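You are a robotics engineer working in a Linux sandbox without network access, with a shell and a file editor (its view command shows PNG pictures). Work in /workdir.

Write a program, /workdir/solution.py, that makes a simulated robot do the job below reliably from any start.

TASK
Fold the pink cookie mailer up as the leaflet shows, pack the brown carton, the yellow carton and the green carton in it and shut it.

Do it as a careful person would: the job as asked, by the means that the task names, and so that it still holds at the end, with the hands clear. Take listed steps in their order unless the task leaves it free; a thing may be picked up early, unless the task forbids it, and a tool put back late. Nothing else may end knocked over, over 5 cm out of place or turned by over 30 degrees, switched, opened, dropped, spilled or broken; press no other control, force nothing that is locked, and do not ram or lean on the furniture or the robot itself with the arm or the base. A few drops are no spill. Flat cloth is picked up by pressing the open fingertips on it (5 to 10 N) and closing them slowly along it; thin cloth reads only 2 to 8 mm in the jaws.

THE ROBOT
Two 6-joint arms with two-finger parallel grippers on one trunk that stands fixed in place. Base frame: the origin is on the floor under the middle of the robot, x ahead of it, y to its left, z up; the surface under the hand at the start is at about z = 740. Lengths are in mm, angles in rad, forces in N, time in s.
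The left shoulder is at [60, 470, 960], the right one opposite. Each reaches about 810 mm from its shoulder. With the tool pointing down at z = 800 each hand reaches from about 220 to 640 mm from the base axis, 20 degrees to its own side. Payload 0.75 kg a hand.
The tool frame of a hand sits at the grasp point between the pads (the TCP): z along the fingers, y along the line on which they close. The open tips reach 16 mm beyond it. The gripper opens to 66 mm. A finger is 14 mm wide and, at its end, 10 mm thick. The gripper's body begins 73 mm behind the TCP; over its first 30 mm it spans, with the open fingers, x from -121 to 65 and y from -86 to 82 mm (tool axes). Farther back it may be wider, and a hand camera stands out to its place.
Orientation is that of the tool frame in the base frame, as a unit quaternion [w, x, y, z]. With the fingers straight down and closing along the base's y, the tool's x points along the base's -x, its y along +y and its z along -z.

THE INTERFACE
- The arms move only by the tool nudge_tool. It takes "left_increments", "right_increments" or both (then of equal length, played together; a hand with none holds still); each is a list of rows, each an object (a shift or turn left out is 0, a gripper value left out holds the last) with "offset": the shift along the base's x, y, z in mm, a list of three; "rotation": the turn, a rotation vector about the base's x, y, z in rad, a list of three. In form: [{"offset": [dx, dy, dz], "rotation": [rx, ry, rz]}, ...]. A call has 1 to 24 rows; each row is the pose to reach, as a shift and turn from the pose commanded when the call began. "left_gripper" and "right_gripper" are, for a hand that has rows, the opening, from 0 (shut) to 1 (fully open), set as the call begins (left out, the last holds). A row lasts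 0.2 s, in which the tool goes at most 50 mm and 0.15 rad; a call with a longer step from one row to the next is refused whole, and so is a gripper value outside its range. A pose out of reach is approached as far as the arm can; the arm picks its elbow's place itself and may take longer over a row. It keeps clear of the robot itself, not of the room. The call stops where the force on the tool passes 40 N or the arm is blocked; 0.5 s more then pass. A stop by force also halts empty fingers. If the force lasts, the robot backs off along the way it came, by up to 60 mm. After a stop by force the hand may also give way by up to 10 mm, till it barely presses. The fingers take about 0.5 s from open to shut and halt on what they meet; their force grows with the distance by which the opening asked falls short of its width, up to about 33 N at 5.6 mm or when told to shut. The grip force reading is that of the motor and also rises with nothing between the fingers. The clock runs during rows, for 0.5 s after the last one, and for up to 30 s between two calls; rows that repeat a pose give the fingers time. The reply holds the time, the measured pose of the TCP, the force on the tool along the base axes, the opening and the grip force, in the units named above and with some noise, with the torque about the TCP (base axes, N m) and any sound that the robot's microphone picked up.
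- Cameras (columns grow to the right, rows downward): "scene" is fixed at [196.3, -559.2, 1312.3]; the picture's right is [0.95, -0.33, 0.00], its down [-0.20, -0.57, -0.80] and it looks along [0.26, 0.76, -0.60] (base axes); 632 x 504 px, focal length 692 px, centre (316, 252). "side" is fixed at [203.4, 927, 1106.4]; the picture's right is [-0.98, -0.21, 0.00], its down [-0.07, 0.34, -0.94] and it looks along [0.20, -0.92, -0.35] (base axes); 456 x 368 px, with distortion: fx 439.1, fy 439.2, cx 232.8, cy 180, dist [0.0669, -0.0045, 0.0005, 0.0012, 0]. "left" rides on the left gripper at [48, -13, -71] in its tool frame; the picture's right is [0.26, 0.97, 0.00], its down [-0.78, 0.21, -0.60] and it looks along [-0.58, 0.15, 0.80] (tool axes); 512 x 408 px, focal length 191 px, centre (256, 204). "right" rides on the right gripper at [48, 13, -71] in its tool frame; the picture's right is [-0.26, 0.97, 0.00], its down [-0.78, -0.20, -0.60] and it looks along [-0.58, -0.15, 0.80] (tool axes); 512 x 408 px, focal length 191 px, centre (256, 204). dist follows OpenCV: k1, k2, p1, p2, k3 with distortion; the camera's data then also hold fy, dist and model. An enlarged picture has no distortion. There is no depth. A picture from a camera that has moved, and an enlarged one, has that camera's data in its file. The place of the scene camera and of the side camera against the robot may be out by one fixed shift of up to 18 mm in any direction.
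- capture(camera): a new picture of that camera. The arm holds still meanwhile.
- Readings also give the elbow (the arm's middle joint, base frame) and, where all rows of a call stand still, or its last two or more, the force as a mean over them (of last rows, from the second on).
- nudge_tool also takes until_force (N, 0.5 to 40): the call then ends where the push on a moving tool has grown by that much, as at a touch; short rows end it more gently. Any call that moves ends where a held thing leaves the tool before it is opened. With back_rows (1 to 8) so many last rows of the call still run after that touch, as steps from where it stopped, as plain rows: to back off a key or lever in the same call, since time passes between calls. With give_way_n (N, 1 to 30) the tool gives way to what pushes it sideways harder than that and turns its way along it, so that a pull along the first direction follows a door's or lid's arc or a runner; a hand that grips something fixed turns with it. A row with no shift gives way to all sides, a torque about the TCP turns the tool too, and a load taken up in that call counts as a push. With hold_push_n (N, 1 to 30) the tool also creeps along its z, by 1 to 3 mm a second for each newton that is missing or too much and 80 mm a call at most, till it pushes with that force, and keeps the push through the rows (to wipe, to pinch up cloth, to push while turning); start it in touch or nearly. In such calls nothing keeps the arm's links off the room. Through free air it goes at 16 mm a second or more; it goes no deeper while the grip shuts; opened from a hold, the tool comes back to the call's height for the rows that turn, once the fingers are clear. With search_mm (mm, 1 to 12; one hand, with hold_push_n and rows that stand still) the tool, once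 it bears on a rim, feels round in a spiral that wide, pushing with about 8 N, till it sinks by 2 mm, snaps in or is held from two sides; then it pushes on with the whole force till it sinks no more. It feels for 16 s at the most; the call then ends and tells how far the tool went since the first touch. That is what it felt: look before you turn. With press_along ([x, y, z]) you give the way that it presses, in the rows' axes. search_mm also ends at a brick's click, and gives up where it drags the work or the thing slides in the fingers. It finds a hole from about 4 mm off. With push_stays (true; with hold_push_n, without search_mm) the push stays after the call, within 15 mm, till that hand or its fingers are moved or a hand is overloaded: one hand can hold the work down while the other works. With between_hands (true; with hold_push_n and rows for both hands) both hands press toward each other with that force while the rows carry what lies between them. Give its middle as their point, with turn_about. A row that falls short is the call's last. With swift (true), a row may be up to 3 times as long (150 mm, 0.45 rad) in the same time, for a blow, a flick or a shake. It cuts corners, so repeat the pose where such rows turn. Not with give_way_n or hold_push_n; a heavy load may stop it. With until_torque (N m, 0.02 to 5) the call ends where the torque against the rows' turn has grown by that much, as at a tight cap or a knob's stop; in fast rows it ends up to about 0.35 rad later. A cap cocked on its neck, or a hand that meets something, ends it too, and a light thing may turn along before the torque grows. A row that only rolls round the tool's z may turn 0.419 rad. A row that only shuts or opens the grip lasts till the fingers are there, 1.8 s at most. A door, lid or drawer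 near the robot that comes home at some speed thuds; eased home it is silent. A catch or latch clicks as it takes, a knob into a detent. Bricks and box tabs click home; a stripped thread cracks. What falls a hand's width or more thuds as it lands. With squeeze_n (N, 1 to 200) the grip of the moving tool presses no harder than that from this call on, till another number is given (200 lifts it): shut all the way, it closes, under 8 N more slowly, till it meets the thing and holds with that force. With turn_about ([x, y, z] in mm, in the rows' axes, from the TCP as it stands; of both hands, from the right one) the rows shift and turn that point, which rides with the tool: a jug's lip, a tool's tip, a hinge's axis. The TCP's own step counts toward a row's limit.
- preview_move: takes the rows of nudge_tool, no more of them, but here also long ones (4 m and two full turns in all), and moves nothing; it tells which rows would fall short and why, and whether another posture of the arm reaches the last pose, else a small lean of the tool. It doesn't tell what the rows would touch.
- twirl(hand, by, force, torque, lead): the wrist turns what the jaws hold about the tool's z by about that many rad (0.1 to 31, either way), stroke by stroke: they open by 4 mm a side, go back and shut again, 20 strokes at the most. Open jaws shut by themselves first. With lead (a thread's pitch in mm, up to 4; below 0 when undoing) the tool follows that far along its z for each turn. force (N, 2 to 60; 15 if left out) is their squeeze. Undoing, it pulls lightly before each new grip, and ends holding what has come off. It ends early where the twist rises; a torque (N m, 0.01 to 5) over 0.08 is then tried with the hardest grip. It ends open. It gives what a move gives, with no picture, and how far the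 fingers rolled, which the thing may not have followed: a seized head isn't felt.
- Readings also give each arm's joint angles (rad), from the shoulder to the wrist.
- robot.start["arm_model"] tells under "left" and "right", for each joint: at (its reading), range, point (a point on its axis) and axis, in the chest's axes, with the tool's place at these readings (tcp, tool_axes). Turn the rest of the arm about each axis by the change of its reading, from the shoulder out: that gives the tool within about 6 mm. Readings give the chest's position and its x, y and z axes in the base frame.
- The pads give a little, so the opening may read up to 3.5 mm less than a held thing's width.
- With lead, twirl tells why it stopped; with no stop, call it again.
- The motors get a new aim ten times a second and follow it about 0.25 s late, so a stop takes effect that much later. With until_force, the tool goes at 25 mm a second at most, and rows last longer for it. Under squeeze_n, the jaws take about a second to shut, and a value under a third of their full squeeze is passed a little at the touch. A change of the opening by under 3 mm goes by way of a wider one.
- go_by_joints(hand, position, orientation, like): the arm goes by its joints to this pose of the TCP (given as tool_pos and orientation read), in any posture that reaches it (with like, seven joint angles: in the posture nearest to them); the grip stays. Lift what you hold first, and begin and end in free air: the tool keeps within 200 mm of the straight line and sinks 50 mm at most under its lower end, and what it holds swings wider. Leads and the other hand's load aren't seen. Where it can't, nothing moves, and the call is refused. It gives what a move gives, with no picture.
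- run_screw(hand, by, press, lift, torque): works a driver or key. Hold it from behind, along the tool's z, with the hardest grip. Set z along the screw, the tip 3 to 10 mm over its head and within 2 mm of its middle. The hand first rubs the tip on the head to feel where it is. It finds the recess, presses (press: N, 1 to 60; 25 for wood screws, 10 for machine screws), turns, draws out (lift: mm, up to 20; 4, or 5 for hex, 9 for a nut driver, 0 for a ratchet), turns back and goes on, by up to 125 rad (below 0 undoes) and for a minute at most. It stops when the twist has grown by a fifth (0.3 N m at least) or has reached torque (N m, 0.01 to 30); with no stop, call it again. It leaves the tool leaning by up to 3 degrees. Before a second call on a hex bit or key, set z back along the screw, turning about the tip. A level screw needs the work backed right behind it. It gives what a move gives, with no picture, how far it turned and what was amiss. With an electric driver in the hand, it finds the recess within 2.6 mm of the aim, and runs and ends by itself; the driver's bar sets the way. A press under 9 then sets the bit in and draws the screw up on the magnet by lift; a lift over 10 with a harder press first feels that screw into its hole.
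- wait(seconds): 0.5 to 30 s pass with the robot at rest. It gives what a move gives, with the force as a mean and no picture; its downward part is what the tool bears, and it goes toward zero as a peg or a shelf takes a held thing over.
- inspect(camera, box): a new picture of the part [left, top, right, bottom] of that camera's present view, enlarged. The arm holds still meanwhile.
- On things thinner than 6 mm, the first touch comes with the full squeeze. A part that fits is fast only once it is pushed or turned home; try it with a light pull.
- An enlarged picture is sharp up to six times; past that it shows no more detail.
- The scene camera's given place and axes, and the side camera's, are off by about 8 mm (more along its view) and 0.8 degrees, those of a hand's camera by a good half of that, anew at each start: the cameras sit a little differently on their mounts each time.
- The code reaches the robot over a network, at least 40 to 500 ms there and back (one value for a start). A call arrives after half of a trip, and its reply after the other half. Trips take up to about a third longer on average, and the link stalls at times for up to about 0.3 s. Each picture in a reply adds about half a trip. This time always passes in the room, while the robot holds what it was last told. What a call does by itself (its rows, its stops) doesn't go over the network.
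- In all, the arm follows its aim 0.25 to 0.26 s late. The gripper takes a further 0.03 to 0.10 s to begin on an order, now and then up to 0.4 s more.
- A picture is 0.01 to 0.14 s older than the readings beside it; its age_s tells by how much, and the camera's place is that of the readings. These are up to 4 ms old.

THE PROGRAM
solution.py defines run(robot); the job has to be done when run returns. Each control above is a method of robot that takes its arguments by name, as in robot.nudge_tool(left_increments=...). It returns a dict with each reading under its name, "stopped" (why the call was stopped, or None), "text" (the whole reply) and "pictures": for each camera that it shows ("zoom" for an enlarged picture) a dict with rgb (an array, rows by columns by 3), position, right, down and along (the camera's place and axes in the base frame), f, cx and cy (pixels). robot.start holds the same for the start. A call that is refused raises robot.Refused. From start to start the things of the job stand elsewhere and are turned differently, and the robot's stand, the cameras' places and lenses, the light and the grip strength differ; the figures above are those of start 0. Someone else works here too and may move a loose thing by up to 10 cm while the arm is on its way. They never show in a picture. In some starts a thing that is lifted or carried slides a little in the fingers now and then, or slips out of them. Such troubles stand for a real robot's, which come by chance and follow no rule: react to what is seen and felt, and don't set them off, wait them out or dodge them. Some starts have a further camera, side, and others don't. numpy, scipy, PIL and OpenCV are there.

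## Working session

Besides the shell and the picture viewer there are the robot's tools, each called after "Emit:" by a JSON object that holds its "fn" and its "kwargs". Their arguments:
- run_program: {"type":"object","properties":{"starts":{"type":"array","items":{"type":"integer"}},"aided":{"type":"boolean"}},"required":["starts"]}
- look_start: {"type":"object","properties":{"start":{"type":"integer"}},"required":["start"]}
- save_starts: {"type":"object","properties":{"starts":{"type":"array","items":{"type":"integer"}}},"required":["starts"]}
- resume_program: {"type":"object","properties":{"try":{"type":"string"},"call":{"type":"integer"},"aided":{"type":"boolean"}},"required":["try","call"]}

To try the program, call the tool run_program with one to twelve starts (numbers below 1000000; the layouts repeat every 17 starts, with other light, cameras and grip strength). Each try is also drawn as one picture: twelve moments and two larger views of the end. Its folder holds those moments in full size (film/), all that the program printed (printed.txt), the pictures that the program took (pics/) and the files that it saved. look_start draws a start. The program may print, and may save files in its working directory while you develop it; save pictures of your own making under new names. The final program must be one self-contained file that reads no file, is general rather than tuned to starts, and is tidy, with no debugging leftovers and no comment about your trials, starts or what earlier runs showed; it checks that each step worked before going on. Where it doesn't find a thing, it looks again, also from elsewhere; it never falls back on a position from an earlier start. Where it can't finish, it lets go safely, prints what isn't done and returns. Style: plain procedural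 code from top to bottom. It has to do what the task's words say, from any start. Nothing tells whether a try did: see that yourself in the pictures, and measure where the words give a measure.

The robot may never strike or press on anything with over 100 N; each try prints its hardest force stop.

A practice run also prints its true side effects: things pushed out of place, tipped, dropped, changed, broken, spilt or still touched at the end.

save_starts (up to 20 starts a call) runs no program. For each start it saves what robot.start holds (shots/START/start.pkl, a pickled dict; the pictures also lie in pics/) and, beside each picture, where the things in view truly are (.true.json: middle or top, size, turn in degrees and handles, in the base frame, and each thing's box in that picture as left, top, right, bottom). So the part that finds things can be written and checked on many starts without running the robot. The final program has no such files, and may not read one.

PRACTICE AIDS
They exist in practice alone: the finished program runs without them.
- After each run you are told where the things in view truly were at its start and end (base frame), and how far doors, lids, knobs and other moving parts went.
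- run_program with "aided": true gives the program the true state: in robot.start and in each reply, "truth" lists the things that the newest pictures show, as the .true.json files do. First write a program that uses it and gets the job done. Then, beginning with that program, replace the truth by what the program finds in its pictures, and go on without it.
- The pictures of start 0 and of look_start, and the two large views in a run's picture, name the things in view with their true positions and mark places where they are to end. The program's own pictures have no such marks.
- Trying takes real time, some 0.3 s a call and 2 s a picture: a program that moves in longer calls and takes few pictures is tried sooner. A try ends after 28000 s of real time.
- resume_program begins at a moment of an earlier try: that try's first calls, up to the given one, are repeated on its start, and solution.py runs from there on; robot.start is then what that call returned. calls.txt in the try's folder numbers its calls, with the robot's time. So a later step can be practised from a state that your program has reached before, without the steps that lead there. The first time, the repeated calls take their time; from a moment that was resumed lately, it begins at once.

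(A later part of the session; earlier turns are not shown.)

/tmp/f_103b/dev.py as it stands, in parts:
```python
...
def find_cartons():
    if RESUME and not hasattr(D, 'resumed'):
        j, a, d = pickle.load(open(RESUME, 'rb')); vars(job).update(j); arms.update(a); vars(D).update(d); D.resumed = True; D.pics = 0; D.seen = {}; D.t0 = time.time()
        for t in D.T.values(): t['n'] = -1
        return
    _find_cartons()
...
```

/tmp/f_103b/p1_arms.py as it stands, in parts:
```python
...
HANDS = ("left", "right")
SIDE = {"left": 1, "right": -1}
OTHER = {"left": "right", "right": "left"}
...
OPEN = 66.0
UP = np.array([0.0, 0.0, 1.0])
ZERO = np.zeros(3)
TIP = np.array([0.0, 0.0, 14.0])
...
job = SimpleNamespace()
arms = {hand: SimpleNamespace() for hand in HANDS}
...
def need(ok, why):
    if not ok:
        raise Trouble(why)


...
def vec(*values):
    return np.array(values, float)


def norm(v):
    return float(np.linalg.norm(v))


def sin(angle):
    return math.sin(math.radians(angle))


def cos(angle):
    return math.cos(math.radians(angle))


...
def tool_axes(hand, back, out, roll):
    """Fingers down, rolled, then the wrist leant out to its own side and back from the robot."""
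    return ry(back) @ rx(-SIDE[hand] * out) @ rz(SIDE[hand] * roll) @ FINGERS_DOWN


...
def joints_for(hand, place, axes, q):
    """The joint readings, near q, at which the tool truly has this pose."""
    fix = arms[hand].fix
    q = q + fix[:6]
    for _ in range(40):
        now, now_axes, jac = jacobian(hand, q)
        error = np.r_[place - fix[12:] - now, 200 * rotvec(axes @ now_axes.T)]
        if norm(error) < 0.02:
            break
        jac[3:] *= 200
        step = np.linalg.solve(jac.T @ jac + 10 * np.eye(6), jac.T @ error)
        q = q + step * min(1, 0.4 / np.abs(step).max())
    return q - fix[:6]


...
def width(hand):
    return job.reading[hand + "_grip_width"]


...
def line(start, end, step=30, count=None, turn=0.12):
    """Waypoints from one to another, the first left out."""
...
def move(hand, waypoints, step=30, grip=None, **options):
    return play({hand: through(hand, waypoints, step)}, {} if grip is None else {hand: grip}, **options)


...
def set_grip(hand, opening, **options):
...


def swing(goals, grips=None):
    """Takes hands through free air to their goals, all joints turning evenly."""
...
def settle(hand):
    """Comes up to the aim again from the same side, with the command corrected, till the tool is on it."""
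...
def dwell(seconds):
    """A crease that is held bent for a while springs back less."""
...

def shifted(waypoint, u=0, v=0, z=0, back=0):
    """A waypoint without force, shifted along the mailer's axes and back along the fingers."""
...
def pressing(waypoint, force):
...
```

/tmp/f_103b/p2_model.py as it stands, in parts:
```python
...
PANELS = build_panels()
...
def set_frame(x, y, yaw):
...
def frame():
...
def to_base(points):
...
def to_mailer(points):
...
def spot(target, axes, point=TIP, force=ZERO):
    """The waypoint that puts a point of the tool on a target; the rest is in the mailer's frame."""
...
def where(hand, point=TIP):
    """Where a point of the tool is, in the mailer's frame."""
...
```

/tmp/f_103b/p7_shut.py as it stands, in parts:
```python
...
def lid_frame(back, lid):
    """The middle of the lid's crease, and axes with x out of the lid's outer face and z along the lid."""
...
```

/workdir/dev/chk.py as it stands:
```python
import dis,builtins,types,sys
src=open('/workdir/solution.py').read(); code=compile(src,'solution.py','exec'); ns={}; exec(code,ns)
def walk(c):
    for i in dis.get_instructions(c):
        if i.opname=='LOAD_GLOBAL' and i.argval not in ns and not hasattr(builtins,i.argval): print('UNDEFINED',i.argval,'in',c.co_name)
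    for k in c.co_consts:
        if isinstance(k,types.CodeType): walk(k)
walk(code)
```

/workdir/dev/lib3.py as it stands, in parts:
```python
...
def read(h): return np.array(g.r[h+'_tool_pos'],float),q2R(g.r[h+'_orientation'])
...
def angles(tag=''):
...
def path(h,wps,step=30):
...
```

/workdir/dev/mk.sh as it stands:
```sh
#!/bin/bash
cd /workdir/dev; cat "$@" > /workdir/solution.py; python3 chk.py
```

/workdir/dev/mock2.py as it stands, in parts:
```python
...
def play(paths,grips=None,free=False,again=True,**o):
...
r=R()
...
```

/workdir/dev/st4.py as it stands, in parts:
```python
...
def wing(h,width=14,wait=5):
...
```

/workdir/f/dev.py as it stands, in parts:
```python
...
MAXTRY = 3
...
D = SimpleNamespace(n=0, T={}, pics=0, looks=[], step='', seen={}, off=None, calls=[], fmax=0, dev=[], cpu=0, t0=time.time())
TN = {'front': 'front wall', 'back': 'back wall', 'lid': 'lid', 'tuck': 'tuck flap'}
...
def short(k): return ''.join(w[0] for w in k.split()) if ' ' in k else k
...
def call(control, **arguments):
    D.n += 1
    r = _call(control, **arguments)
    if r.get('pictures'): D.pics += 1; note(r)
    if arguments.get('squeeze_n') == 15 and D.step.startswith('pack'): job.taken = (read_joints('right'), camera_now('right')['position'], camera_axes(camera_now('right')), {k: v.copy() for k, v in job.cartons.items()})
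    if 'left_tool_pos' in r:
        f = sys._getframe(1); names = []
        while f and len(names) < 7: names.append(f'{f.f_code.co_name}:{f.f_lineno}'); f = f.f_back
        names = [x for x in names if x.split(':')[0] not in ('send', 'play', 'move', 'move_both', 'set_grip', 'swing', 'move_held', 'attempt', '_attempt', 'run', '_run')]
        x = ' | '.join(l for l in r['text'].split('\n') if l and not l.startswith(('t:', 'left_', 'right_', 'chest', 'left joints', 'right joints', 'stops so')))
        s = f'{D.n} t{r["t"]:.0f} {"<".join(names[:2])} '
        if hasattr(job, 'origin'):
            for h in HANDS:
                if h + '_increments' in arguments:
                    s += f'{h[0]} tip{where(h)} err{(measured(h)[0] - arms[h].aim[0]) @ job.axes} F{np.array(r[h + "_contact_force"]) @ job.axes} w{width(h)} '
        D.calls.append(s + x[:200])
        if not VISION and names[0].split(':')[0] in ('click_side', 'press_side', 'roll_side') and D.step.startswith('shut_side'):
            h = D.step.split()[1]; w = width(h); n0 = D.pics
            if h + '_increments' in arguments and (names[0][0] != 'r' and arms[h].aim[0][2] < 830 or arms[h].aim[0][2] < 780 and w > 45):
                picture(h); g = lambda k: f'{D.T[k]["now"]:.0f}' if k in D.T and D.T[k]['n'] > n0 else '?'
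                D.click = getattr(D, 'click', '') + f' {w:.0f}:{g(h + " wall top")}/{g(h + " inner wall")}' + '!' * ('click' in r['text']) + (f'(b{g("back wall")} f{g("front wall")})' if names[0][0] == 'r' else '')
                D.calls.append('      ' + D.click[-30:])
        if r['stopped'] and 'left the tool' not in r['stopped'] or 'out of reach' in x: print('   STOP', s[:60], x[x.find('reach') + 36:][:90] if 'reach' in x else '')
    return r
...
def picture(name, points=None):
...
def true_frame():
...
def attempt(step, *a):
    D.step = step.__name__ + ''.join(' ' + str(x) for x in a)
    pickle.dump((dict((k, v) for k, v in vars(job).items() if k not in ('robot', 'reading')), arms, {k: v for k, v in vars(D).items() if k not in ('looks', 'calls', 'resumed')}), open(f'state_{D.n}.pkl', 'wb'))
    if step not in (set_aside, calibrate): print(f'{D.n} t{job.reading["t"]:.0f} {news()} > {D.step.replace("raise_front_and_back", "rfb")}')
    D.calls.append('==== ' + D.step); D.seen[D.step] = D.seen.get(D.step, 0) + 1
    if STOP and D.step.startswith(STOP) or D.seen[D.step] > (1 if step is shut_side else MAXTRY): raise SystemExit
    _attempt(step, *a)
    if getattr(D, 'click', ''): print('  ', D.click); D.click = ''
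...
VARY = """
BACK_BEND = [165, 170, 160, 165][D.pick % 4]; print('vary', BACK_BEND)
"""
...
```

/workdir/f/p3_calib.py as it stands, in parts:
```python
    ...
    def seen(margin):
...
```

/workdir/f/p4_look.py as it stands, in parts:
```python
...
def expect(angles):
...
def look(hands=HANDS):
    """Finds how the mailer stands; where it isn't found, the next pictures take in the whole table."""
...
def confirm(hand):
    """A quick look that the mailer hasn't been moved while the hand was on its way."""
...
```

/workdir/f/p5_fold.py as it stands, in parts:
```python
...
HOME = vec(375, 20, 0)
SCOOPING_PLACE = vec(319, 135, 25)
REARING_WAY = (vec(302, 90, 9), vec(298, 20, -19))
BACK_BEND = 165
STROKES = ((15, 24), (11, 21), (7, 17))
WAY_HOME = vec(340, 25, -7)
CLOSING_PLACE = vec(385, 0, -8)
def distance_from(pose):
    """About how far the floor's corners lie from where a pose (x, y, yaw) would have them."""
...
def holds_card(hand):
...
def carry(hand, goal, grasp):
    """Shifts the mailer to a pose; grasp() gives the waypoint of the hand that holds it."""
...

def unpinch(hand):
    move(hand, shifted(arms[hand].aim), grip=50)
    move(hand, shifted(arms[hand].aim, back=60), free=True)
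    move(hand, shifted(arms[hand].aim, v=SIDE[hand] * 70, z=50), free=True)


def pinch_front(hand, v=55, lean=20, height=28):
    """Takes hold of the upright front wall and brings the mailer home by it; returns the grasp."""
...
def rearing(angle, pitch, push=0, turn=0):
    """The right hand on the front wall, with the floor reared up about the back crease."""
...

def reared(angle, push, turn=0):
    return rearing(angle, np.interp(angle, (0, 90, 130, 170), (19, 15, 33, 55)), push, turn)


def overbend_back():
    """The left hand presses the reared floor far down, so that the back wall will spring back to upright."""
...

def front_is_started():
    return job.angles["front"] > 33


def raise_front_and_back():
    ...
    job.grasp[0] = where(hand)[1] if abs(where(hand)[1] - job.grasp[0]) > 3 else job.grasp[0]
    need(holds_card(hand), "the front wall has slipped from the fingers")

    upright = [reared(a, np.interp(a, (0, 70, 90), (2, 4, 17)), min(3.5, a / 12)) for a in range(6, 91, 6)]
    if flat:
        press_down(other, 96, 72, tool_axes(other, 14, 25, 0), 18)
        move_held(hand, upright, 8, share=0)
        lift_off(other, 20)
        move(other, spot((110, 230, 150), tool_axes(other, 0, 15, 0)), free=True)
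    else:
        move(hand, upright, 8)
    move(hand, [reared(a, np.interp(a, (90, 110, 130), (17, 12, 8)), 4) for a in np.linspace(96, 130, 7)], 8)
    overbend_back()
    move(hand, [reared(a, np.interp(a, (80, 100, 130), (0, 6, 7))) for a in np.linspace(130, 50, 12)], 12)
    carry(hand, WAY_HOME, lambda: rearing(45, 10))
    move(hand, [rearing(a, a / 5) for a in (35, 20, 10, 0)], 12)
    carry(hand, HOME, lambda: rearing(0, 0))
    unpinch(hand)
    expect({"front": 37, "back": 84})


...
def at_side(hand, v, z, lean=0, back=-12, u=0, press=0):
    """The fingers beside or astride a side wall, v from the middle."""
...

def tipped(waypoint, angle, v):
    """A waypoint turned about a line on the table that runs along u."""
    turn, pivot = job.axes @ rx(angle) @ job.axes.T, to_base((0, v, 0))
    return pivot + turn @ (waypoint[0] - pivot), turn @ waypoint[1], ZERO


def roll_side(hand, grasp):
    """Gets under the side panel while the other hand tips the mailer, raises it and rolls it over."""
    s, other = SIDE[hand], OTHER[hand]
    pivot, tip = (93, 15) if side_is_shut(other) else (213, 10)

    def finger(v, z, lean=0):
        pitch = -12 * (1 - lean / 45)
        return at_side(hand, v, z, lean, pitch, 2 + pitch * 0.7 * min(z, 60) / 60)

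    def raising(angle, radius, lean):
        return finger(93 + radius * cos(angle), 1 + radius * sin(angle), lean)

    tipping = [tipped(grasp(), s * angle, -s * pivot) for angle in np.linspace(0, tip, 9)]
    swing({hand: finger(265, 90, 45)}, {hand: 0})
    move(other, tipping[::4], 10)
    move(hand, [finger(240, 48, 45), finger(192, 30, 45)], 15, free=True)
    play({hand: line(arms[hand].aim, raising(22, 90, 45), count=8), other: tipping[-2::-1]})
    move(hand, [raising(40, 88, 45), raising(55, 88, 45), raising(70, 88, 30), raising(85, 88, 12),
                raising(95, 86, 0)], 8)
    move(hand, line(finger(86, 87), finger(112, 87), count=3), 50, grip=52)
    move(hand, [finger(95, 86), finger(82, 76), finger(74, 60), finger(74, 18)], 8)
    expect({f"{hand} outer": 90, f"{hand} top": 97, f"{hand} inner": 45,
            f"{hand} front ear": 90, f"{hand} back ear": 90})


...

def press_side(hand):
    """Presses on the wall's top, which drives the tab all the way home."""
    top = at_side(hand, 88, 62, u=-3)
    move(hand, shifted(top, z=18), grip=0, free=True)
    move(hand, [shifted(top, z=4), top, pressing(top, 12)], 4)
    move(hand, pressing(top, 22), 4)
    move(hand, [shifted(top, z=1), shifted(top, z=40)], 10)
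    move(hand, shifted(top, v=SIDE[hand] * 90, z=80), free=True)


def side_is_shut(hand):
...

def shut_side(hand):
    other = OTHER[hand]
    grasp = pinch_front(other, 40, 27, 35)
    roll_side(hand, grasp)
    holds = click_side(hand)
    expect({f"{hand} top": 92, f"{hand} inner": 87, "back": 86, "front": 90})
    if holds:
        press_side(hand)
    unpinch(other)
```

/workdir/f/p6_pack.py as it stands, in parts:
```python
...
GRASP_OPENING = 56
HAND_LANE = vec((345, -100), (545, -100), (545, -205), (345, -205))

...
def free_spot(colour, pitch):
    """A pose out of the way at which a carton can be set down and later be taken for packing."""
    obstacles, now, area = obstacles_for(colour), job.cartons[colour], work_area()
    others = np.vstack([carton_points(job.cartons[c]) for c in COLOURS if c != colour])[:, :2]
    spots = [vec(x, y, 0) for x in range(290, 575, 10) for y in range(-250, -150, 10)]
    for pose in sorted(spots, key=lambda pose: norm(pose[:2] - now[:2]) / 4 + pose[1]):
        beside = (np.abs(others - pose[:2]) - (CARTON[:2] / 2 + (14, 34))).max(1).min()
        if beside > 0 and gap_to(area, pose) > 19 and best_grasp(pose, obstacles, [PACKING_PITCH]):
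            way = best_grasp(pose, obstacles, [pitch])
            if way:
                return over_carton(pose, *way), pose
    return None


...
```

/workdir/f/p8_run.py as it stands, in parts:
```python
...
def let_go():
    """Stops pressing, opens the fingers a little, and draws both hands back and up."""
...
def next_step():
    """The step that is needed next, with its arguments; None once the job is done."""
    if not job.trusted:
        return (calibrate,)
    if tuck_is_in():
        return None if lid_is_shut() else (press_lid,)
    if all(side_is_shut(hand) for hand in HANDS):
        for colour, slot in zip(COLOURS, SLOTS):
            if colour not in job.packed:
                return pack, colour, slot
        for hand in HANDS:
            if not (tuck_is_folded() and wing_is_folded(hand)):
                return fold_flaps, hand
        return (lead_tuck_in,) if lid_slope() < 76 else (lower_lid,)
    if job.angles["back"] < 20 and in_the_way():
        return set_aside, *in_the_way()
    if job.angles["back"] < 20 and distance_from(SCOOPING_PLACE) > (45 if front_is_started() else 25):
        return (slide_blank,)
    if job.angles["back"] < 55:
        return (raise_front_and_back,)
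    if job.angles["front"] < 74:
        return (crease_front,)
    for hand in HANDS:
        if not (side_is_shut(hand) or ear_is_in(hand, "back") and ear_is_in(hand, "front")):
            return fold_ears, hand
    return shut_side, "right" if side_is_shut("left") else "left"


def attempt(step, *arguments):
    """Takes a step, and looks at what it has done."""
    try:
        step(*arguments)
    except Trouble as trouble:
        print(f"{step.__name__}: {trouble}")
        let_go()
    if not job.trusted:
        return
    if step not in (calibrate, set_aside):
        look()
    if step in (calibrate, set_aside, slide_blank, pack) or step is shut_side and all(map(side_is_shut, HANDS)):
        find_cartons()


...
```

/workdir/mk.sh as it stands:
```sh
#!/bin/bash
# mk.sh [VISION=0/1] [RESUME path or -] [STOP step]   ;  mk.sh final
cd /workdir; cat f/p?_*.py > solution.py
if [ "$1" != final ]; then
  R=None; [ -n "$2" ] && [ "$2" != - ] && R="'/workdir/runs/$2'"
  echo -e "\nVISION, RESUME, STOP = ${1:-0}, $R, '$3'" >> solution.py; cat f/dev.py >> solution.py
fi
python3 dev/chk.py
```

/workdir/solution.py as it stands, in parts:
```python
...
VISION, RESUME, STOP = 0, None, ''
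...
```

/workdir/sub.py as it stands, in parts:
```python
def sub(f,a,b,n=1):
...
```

```bash
cd /workdir; cat sub.py; cp -r f f_105; python3 - <<'E'
from sub import *
sub('p1_arms.py',"""        q = q + step * min(1, 0.4 / np.abs(step).max())
""","""        q = q + step * min(1, 0.4 / np.abs(step).max())
        q[2] = max(q[2], 0.12)
""")
sub('p5_fold.py',"""REARING_WAY = (vec(302, 90, 9), vec(298, 20, -19))
BACK_BEND = 165
STROKES = ((15, 24), (11, 21), (7, 17))
""","""REARING_WAY = (vec(300, 90, 9), vec(292, 28, -14))
""")
s=open('f/p5_fold.py').read()
a=s.index('def reared('); b=s.index('def front_is_started')
s=s[:a]+'''def reared(angle, push, turn=0):
    return rearing(angle, np.interp(angle, (0, 90, 150), (19, 15, 45)), push, turn)


'''+s[b:]
a=s.index("        move(other, spot((110, 230, 150)"); b=s.index("    carry(hand, WAY_HOME")
s=s[:a]+'''        move(other, spot((130, 220, 120), tool_axes(other, 0, 15, 0)), free=True)
    else:
        move(hand, upright, 8)
    move(hand, [reared(a, np.interp(a, (90, 110, 150), (17, 12, 5)), 4.5) for a in np.linspace(96, 145, 10)], 8)
    dwell(5)
    move(hand, [reared(a, np.interp(a, (70, 90, 110, 150), (0, 6, 8, 5))) for a in np.linspace(145, 50, 14)], 12)
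'''+s[b:]
s=s.replace('expect({"front": 37, "back": 84})','expect({"front": 37, "back": 72})')
a=s.index('def roll_side(')
s=s[:a]+'''def on_upright_lid(hand, back, lid, force=ZERO):
    """The fingers on both faces of the lid, reaching in over its wing."""
    crease, axes = lid_frame(back, lid)
    return spot(crease + axes @ vec(0, *job.grasp), axes @ tool_axes(hand, 0, 80, 90), force=force)


def pinch_lid(hand):
    """Takes hold of the foot of the lid; returns the grasp."""
    back, lid = job.angles["back"], job.angles["lid"]
    job.grasp = vec(SIDE[hand] * 62, 24)
    grasp = on_upright_lid(hand, back, lid)
    swing({hand: shifted(grasp, z=45, back=110)}, {hand: 50})
    move(hand, shifted(grasp, back=85), free=True)
    confirm(hand)
    move(hand, grasp, 12, free=True)
    settle(hand)
    move(hand, pressing(grasp, 2), grip=0)
    need(holds_card(hand), "the lid isn't in the fingers")
    move(hand, pressing(grasp, 5))
    crease, axes = lid_frame(back, lid)
    job.grasp = ((where(hand) - crease) @ axes)[1:]
    look([OTHER[hand]])
    job.grasp[0] = where(hand)[1]
    return on_upright_lid(hand, job.angles["back"], job.angles["lid"])


def right_back_wall(hand):
    """Pushes the back wall forward till its ears stand on the floor, and from there a little back."""
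    back, lid = job.angles["back"], job.angles["lid"]
    stop = on_upright_lid(hand, 92, -6, vec(-4, 0, -8))
    move(hand, [on_upright_lid(hand, back, lid, -8 * UP), stop, (shifted(stop, u=-3)[0], *stop[1:])], 3)
    set_frame(*to_base((where(hand)[0] - to_mailer(stop[0] + stop[1] @ TIP)[0], 0, 0))[:2], job.yaw)
    move(hand, on_upright_lid(hand, 88.5, -4, vec(-1.5, 0, -10)), 2)
    expect({"back": 88, "lid": -4})


def tip_over(hand, grasp, pivot, tip):
    """Gets a finger under the side panel while the other hand tips the mailer."""
    s, other = SIDE[hand], OTHER[hand]
    tipping = [tipped(grasp, s * angle, -s * pivot) for angle in np.linspace(0, tip, 9)]
    swing({hand: rolling(hand, 265, 90, 45)}, {hand: 0})
    move(other, tipping[::4], 10)
    move(hand, [rolling(hand, 240, 48, 45), rolling(hand, 192, 30, 45)], 15, free=True)
    play({hand: line(arms[hand].aim, raising(hand, 22, 90, 45), count=8), other: tipping[-2::-1]})


def roll_side(hand):
    """Raises the side panel and rolls it over, ending astride it."""
    move(hand, [raising(hand, *way) for way in ((40, 88, 45), (55, 88, 45), (70, 88, 30), (85, 88, 12), (95, 86, 0))], 8)
    move(hand, line(rolling(hand, 86, 87), rolling(hand, 112, 87), count=3), 50, grip=52)
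    move(hand, [rolling(hand, v, z) for v, z in ((95, 86), (82, 76), (74, 60), (74, 18))], 8)


def roll_side_again(hand):
    """Takes a side panel that has sprung back between the open fingers, and brings it upright."""
    def astride(angle, gap=0):
        lean = np.interp(angle, (50, 90), (50, 12))
        axes = tool_axes(hand, -12 * (1 - lean / 50), lean, -180)
        v, z = 93.2 + 46 * cos(angle) + (1.4 + gap) * sin(angle), 1.4 + 46 * sin(angle) - (1.4 + gap) * cos(angle)
        return spot((0, SIDE[hand] * v, z), axes, vec(0, SIDE[hand] * np.sign(axes[1, 1]) * OPEN / 2, 14))

    start = min(job.angles[hand + " outer"], 60)
    swing({hand: shifted(astride(start, 8), back=70)}, {hand: OPEN})
    move(hand, astride(start, 8), 12, free=True)
    move(hand, [astride(angle) for angle in np.linspace(start, 90, 6)], 6)
    move(hand, line(arms[hand].aim, rolling(hand, 72, 50), count=5), 50, grip=52)
    move(hand, [rolling(hand, 74, 40), rolling(hand, 74, 18)], 6)


def click_side(hand):
    """Squeezes the inner wall against the outer one and strokes its tab down into the slot; tells if it holds."""
    expect({f"{hand} outer": 90, f"{hand} top": 92, f"{hand} inner": 87,
            f"{hand} front ear": 90, f"{hand} back ear": 90})
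    for _ in range(3):
        for opening, v, z in ((36, 80, 20), (22, 85, 23), (0, 89, 26)):
            move(hand, at_side(hand, v, z), 3, grip=opening, squeeze_n=200)
        move(hand, at_side(hand, 89, 26, press=15), 3)
        for squeeze, z in ((15, 24), (11, 21), (7, 17)):
            set_grip(hand, 0, squeeze_n=squeeze)
            move(hand, at_side(hand, 89, z, press=15), 2)
        move(hand, at_side(hand, 86, 16), grip=34, squeeze_n=200)
        move(hand, at_side(hand, 88, 16), grip=0, squeeze_n=3)
        holds = 5 < width(hand) < 12.5
        if holds:
            break
    move(hand, at_side(hand, 88, 24), grip=40, squeeze_n=200)
    move(hand, at_side(hand, 89, 100, u=-10), free=True)
    return holds


'''+s[s.index('def press_side('):s.index('def shut_side(')]+'''def shut_side(hand):
    """Rolls a side wall in; till the first one is in, the back wall has to be held upright for it."""
    other = OTHER[hand]
    first = not side_is_shut(other)
    sprung = job.angles[hand + " outer"] > 35 and job.angles[hand + " top"] + job.angles[hand + " inner"] > 55
    if first and distance_from(HOME) > 30:
        pinch_front(other)
        unpinch(other)
    grasp = pinch_lid(other) if first else pinch_front(other, 40, 27, 35)()
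    if not sprung:
        tip_over(hand, grasp, *((213, 10) if first else (93, 15)))
    if first:
        right_back_wall(other)
    if sprung:
        roll_side_again(hand)
    else:
        roll_side(hand)
    if click_side(hand):
        press_side(hand)
    unpinch(other, 90 if first else 60)
'''
s=s.replace('''def tipped(waypoint''','''def rolling(hand, v, z, lean=0):
    pitch = -12 * (1 - lean / 45)
    return at_side(hand, v, z, lean, pitch, 2 + pitch * 0.7 * min(z, 60) / 60)


def raising(hand, angle, radius, lean):
    return rolling(hand, 93 + radius * cos(angle), 1 + radius * sin(angle), lean)


def tipped(waypoint''')
s=s.replace('''def unpinch(hand):
    move(hand, shifted(arms[hand].aim), grip=50)
    move(hand, shifted(arms[hand].aim, back=60), free=True)
    move(hand, shifted(arms[hand].aim, v=SIDE[hand] * 70, z=50), free=True)''','''def unpinch(hand, way=60):
    move(hand, shifted(arms[hand].aim), grip=50)
    move(hand, shifted(arms[hand].aim, back=way), free=True)
    move(hand, shifted(arms[hand].aim, v=SIDE[hand] * (130 - way), z=50), free=True)''')
open('f/p5_fold.py','w').write(s)

sub('p6_pack.py','''    for pose in sorted(spots, key=lambda pose: norm(pose[:2] - now[:2]) / 4 + pose[1]):''','''    for pose in sorted(spots, key=lambda pose: norm(pose[:2] - now[:2]) / 4 + pose[1] + 150 * (pose[0] not in ROW)):''')
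sub('p6_pack.py','''HAND_LANE =''','''ROW = (290, 380, 470, 560)
HAND_LANE =''')
sub('p8_run.py','''    if not job.trusted:
        return
    if step not in (calibrate, set_aside):
        look()
    if step in (calibrate, set_aside, slide_blank, pack) or step is shut_side and all(map(side_is_shut, HANDS)):
        find_cartons()
''','''    for tries_left in (2, 1, 0):
        try:
            return look_after(step)
        except Trouble as trouble:
            need(tries_left, trouble)
            let_go()
''')
sub('p8_run.py','''def attempt(''','''def look_after(step):
    if not job.trusted:
        return
    if step not in (calibrate, set_aside):
        look()
    if step in (calibrate, set_aside, slide_blank, pack) or step is shut_side and all(map(side_is_shut, HANDS)):
        find_cartons()


def attempt(''')
s=open('f/dev.py').read()
s=s.replace('''BACK_BEND = [165, 170, 160, 165][D.pick % 4]; print('vary', BACK_BEND)''','pass')
s=s.replace("('click_side', 'press_side', 'roll_side')","('click_side', 'press_side', 'roll_side', 'roll_side_again')")
s=s.replace("D.seen[D.step] > (1 if step is shut_side else MAXTRY)","D.seen[D.step] > (2 if step is shut_side else MAXTRY)")
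s=s.replace("        if r['stopped'] and 'left the tool'","""        if not VISION and names[0].split(':')[0] in ('tip_over', 'right_back_wall'):
            n0 = D.pics; picture('scene'); D.calls.append('      ' + ' '.join(f'{short(k)}={D.T[t]["now"]:.0f}' for k, t in TN.items() if t in D.T and D.T[t]['n'] > n0 and abs(D.T[t]['now']) > 2.5) + f' {true_frame()} z{D.T["pink cookie mailer"]["centre"][2]} {frame()}')
        if r['stopped'] and 'left the tool'""")
open('f/dev.py','w').write(s)
E
./mk.sh 0; python3 dev/mock2.py 8 pack 2>&1 | sed -n '/crease_front/,$p' | cut -c1-220
```

```text
def sub(f,a,b,n=1):
    f='/workdir/f/'+f if '/' not in f else f
    s=open(f).read(); assert s.count(a)>=1,(f,a); assert n==0 or s.count(a)==1,('many',f,a); open(f,'w').write(s.replace(a,b))
def between(f,a,b,new):
    """replace from the start of a up to (not including) b"""
    f='/workdir/f/'+f; s=open(f).read(); i=s.index(a); j=s.index(b,i+1) if b else len(s); open(f,'w').write(s[:i]+new+s[j:])
279 crease_front () 
      crease_front:1569 l:plate-r:rail 12@17/20
      crease_front:1573 l:plate-r:rail 11@1/11
312 fold_ears ('left',) 
   fr fold_ear:1598<fold_ears:1614 l:plate-leaflet 10@7/8
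      fold_ear:1599<fold_ears:1614 l:plate-leaflet 10@0/22
367 fold_ears ('right',) 
421 shut_side ('left',) 
   fr pinch_lid:1651<shut_side:1751 r:d405-yellow -22@1/2 r:d405-table -12@1/2 r:d405-brown -9@1/2
   fr pinch_lid:1653<shut_side:1751 r:d405-table -26@7/8 r:d405-yellow -21@1/8 r:d405-Rinner -15@7/8 r:d405-brown -10@4/8
      pinch_lid:1655<shut_side:1751 r:d405-table -26@0/1 r:d405-Rinner -15@0/1
      pinch_lid:1657<shut_side:1751 r:d405-table -26@0/1 r:d405-Rinner -15@0/1
      tip_over:1680<shut_side:1753 r:d405-table -26@0/5 r:d405-Rinner -15@0/5
      tip_over:1682<shut_side:1753 r:d405-table -26@7/8 r:d405-Rinner -15@7/8
      right_back_wall:1669<shut_side:1755 r:d405-table -26@0/13 r:d405-Rinner -17@8/13
      right_back_wall:1671<shut_side:1755 r:d405-table -22@3/4 r:d405-Rinner -17@0/4
      unpinch:1374<shut_side:1762 r:d405-table -22@0/1 r:d405-Rinner -17@0/1
   fr unpinch:1375<shut_side:1762 r:d405-brown -17@1/3 r:d405-table -16@0/3 r:d405-yellow -11@2/3 r:d405-Rinner 1@0/3
   fr unpinch:1376<shut_side:1762 r:d405-yellow -2@0/3 r:d405-brown -2@0/3
501 shut_side ('right',) 
   fr pinch_front:1391<shut_side:1751 l:finger-Ltop 2@5/6
      roll_side:1689<shut_side:1759 l:cam-r:rail 11@11/15 l:cam-r:plate 11@13/15
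      click_side:1714<shut_side:1760 l:cam-r:plate 15@0/3
580 pack ('brown', 45.5) 
mock time 580 s, calls 311, pics 76
```

```bash
cd /workdir; python3 - <<'E'
from sub import *
sub('p5_fold.py',"axes @ tool_axes(hand, 0, 80, 90), force=force)","axes @ tool_axes(hand, 0, 78, -90), force=force)")
E
./mk.sh 0; python3 dev/mock2.py 8 pack 2>&1 | sed -n '/shut_side/,$p' | cut -c1-220
cat > /tmp/t1.py <<'E'
import sys; sys.path.insert(0,'/workdir/dev'); sys.argv=['x','8']
from mock2 import *
import mock2
ns=mock2.ns
ns['set_up'](mock2.r); job.carrying=False; job.angles={n:0. for n in PANELS if n!='floor'}; job.changed=set(); job.trusted=['left','right','scene']
job.cartons={'brown':vec(380,-250,0),'yellow':vec(470,-250,0),'green':vec(560,-250,0)}
for hand in HANDS:
    set_frame(383,26,0)
    job.angles.update({'front':86,'back':78,'lid':5,'left front ear':85,'left back ear':85,'right front ear':85,'right back ear':85})
    if hand=='left': job.angles.update({'left outer':50,'left top':33,'left inner':70})
    else: job.angles.update({'back':86,'left outer':90,'left top':92,'left inner':87,'right outer':50,'right top':33,'right inner':70})
    ns['look'](); print(hand); ns['shut_side'](hand)
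    print({h:arms[h].q.round(2).tolist() for h in HANDS})
E
python3 /tmp/t1.py 2>&1 | cut -c1-220
```

```text
421 shut_side ('left',) 
497 shut_side ('right',) 
   fr pinch_front:1391<shut_side:1751 l:finger-Ltop 2@5/6
      roll_side:1689<shut_side:1759 l:cam-r:rail 11@11/15 l:cam-r:plate 11@13/15
      click_side:1714<shut_side:1760 l:cam-r:plate 15@0/3
576 pack ('brown', 45.5) 
mock time 576 s, calls 310, pics 76
left
      roll_side_again:1703<shut_side:1757 l:cam-Lwing 1@5/12
   REACH roll_side_again:1703<shut_side:1757 left 6 12 [0.69, 0.47, 1.91, 0.85, 0.49, 3.11]
   REACH roll_side_again:1704<shut_side:1757 left 0 5 [0.88, 0.55, 1.68, -0.04, 0.68, 4.04]
   REACH roll_side_again:1705<shut_side:1757 left 0 6 [0.94, 0.6, 1.61, -0.23, 0.82, 4.23]
   REACH click_side:1714<shut_side:1760 left 0 3 [0.93, 0.66, 1.61, -0.25, 0.76, 4.24]
   REACH click_side:1714<shut_side:1760 left 0 2 [0.92, 0.64, 1.64, -0.25, 0.75, 4.23]
   REACH click_side:1714<shut_side:1760 left 0 2 [0.91, 0.62, 1.66, -0.25, 0.75, 4.23]
   REACH click_side:1715<shut_side:1760 left 0 4 [0.91, 0.62, 1.66, -0.25, 0.75, 4.22]
   REACH click_side:1717<shut_side:1760 left 0 1 [0.91, 0.62, 1.66, -0.25, 0.75, 4.22]
   REACH click_side:1718<shut_side:1760 left 0 1 [0.91, 0.62, 1.66, -0.25, 0.74, 4.22]
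   REACH click_side:1717<shut_side:1760 left 0 1 [0.91, 0.62, 1.66, -0.25, 0.74, 4.22]
   REACH click_side:1718<shut_side:1760 left 0 2 [0.91, 0.62, 1.66, -0.25, 0.74, 4.23]
   REACH click_side:1717<shut_side:1760 left 0 1 [0.91, 0.63, 1.66, -0.25, 0.74, 4.23]
   REACH click_side:1718<shut_side:1760 left 0 2 [0.91, 0.63, 1.67, -0.25, 0.73, 4.23]
   REACH click_side:1719<shut_side:1760 left 0 1 [0.92, 0.64, 1.65, -0.25, 0.73, 4.23]
   REACH click_side:1720<shut_side:1760 left 0 1 [0.91, 0.64, 1.66, -0.25, 0.73, 4.23]
   REACH click_side:1724<shut_side:1760 left 0 1 [0.91, 0.62, 1.66, -0.25, 0.74, 4.23]
   REACH click_side:1725<shut_side:1760 left 0 3 [0.92, 0.56, 1.66, -0.23, 0.8, 4.21]
   REACH press_side:1732<shut_side:1761 left 0 1 [0.92, 0.51, 1.64, -0.22, 0.87, 4.19]
   REACH press_side:1733<shut_side:1761 left 0 8 [0.92, 0.51, 1.65, -0.22, 0.87, 4.19]
   REACH press_side:1734<shut_side:1761 left 0 2 [0.92, 0.54, 1.66, -0.23, 0.83, 4.2]
   REACH press_side:1735<shut_side:1761 left 0 6 [0.92, 0.54, 1.66, -0.23, 0.83, 4.2]
   REACH press_side:1736<shut_side:1761 left 0 4 [0.89, 0.4, 1.7, -0.2, 0.92, 4.14]
{'left': [0.77, 0.21, 1.88, -0.19, 0.91, 4.02], 'right': [0.25, 0.58, 1.92, 1.63, 1.27, -2.39]}
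   REACH look:1180 left 0 32 [0.78, 0.2, 1.88, -0.18, 0.9, 3.89]
right
   fr pinch_front:1391<shut_side:1751 l:finger-Ltop 2@5/6
      roll_side_again:1703<shut_side:1757 r:cam-Rwing -4@7/12
   REACH roll_side_again:1703<shut_side:1757 right 5 12 [0.75, 0.53, 1.83, 0.95, 0.49, 3.08]
      roll_side_again:1704<shut_side:1757 l:cam-r:rail 9@4/5
   REACH roll_side_again:1704<shut_side:1757 right 0 5 [0.95, 0.64, 1.51, -0.06, 0.76, 4.12]
      roll_side_again:1705<shut_side:1757 l:cam-r:rail 10@0/6 l:cam-r:plate 11@3/6
   REACH roll_side_again:1705<shut_side:1757 right 0 6 [1.0, 0.7, 1.42, -0.22, 0.92, 4.27]
      click_side:1714<shut_side:1760 l:cam-r:plate 15@0/3
   REACH click_side:1714<shut_side:1760 right 0 3 [0.99, 0.75, 1.43, -0.23, 0.86, 4.28]
   REACH click_side:1714<shut_side:1760 right 0 2 [0.98, 0.73, 1.46, -0.23, 0.85, 4.27]
   REACH click_side:1714<shut_side:1760 right 0 2 [0.98, 0.71, 1.48, -0.23, 0.85, 4.27]
   REACH click_side:1715<shut_side:1760 right 0 4 [0.98, 0.71, 1.49, -0.23, 0.84, 4.26]
   REACH click_side:1717<shut_side:1760 right 0 1 [0.98, 0.71, 1.49, -0.23, 0.84, 4.26]
   REACH click_side:1718<shut_side:1760 right 0 1 [0.98, 0.71, 1.49, -0.23, 0.84, 4.27]
   REACH click_side:1717<shut_side:1760 right 0 1 [0.98, 0.71, 1.49, -0.23, 0.84, 4.27]
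   REACH click_side:1718<shut_side:1760 right 0 2 [0.98, 0.71, 1.49, -0.23, 0.84, 4.27]
   REACH click_side:1717<shut_side:1760 right 0 1 [0.98, 0.71, 1.49, -0.24, 0.83, 4.27]
   REACH click_side:1718<shut_side:1760 right 0 2 [0.98, 0.72, 1.49, -0.24, 0.83, 4.27]
   REACH click_side:1719<shut_side:1760 right 0 1 [0.98, 0.73, 1.47, -0.24, 0.83, 4.27]
   REACH click_side:1720<shut_side:1760 right 0 1 [0.98, 0.73, 1.48, -0.24, 0.83, 4.27]
   REACH click_side:1724<shut_side:1760 right 0 1 [0.98, 0.71, 1.48, -0.23, 0.84, 4.27]
   REACH click_side:1725<shut_side:1760 right 0 3 [0.98, 0.66, 1.49, -0.22, 0.89, 4.26]
   REACH press_side:1732<shut_side:1761 right 0 1 [0.98, 0.6, 1.47, -0.21, 0.96, 4.24]
   REACH press_side:1733<shut_side:1761 right 0 8 [0.98, 0.61, 1.47, -0.21, 0.96, 4.24]
   REACH press_side:1734<shut_side:1761 right 0 2 [0.98, 0.64, 1.48, -0.22, 0.92, 4.25]
   REACH press_side:1735<shut_side:1761 right 0 6 [0.98, 0.63, 1.48, -0.22, 0.92, 4.25]
   REACH press_side:1736<shut_side:1761 right 0 4 [0.96, 0.5, 1.53, -0.2, 1.0, 4.2]
{'left': [0.69, 0.14, 2.07, 0.58, 0.7, 1.85], 'right': [0.86, 0.3, 1.75, -0.19, 0.97, 4.1]}
```

```bash
cd /workdir; python3 - <<'E'
from sub import *
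sub('p5_fold.py',"axes = tool_axes(hand, -12 * (1 - lean / 50), lean, -180)","axes = tool_axes(hand, 0.2 * lean - 12, lean, np.interp(lean, (12, 50), (-175, -145)))")
sub('p5_fold.py',"return spot((0, SIDE[hand] * v, z), axes, vec(0, SIDE[hand] * np.sign(axes[1, 1]) * OPEN / 2, 14))",
"return spot((-28 * axes[0, 1] * SIDE[hand] * np.sign(-axes[1, 1]), SIDE[hand] * v, z), axes, vec(0, SIDE[hand] * np.sign(axes[1, 1]) * OPEN / 2, 14))")
E
cat >> /tmp/t1.py <<'E'
for hand in HANDS:
  for lean,roll in ((50,-145),(31,-160),(12,-175)):
    a=tool_axes(hand, 0.2 * lean - 12, lean, roll); print(hand,lean,a[:,1].round(2).tolist(),(a@vec(0, SIDE[hand] * np.sign(a[1, 1]) * OPEN / 2, 0)))
E
python3 /tmp/t1.py 2>&1 | cut -c1-220 | head -30
```

```text
left
   REACH roll_side_again:1701<shut_side:1757 left 37 38 [0.35, 0.36, 2.16, 1.37, 0.81, 2.97]
   fr roll_side_again:1702<shut_side:1757 l:tip-Linner 1@5/6 l:finger-Lwing 1@5/6
   REACH roll_side_again:1703<shut_side:1757 left 3 12 [0.58, 0.48, 2.01, 1.36, 0.59, 3.04]
   REACH roll_side_again:1704<shut_side:1757 left 0 5 [0.88, 0.55, 1.68, -0.04, 0.67, 4.11]
   REACH roll_side_again:1705<shut_side:1757 left 0 6 [0.94, 0.6, 1.61, -0.23, 0.82, 4.23]
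   REACH click_side:1714<shut_side:1760 left 0 3 [0.93, 0.66, 1.61, -0.25, 0.76, 4.24]
   REACH click_side:1714<shut_side:1760 left 0 2 [0.92, 0.64, 1.64, -0.25, 0.75, 4.23]
   REACH click_side:1714<shut_side:1760 left 0 2 [0.91, 0.62, 1.66, -0.25, 0.75, 4.23]
   REACH click_side:1715<shut_side:1760 left 0 4 [0.91, 0.62, 1.66, -0.25, 0.75, 4.22]
   REACH click_side:1717<shut_side:1760 left 0 1 [0.91, 0.62, 1.66, -0.25, 0.75, 4.22]
   REACH click_side:1718<shut_side:1760 left 0 1 [0.91, 0.62, 1.66, -0.25, 0.74, 4.22]
   REACH click_side:1717<shut_side:1760 left 0 1 [0.91, 0.62, 1.66, -0.25, 0.74, 4.22]
   REACH click_side:1718<shut_side:1760 left 0 2 [0.91, 0.62, 1.66, -0.25, 0.74, 4.23]
   REACH click_side:1717<shut_side:1760 left 0 1 [0.91, 0.63, 1.66, -0.25, 0.74, 4.23]
   REACH click_side:1718<shut_side:1760 left 0 2 [0.91, 0.63, 1.67, -0.25, 0.73, 4.23]
   REACH click_side:1719<shut_side:1760 left 0 1 [0.92, 0.64, 1.65, -0.25, 0.73, 4.23]
   REACH click_side:1720<shut_side:1760 left 0 1 [0.91, 0.64, 1.66, -0.25, 0.73, 4.23]
   REACH click_side:1724<shut_side:1760 left 0 1 [0.91, 0.62, 1.66, -0.25, 0.74, 4.23]
   REACH click_side:1725<shut_side:1760 left 0 3 [0.92, 0.56, 1.66, -0.23, 0.8, 4.21]
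   REACH press_side:1732<shut_side:1761 left 0 1 [0.92, 0.51, 1.64, -0.22, 0.87, 4.19]
   REACH press_side:1733<shut_side:1761 left 0 8 [0.92, 0.51, 1.65, -0.22, 0.87, 4.19]
   REACH press_side:1734<shut_side:1761 left 0 2 [0.92, 0.54, 1.66, -0.23, 0.83, 4.2]
   REACH press_side:1735<shut_side:1761 left 0 6 [0.92, 0.54, 1.66, -0.23, 0.83, 4.2]
   REACH press_side:1736<shut_side:1761 left 0 4 [0.89, 0.4, 1.7, -0.2, 0.92, 4.14]
{'left': [0.77, 0.21, 1.88, -0.19, 0.91, 4.02], 'right': [0.25, 0.58, 1.92, 1.63, 1.27, -2.39]}
   REACH look:1180 left 0 32 [0.78, 0.2, 1.88, -0.18, 0.9, 3.89]
right
   fr pinch_front:1391<shut_side:1751 l:finger-Ltop 2@5/6
Traceback (most recent call last):
```

```bash
cd /workdir && ls && wc -l f/*.py && cat mk.sh
```

```text
__pycache__
dev
f
f_105
mk.sh
pics
runs
shots
solution.py
start0
sub.py
v
   133 f/dev.py
   398 f/p1_arms.py
   166 f/p2_model.py
   336 f/p3_calib.py
   293 f/p4_look.py
   122 f/p4_mcartons.py
   447 f/p5_fold.py
   140 f/p6_pack.py
   194 f/p7_shut.py
    88 f/p8_run.py
  2317 total
#!/bin/bash
# mk.sh [VISION=0/1] [RESUME path or -] [STOP step]   ;  mk.sh final
cd /workdir; cat f/p?_*.py > solution.py
if [ "$1" != final ]; then
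  R=None; [ -n "$2" ] && [ "$2" != - ] && R="'/workdir/runs/$2'"
  echo -e "\nVISION, RESUME, STOP = ${1:-0}, $R, '$3'" >> solution.py; cat f/dev.py >> solution.py
fi
python3 dev/chk.py
```

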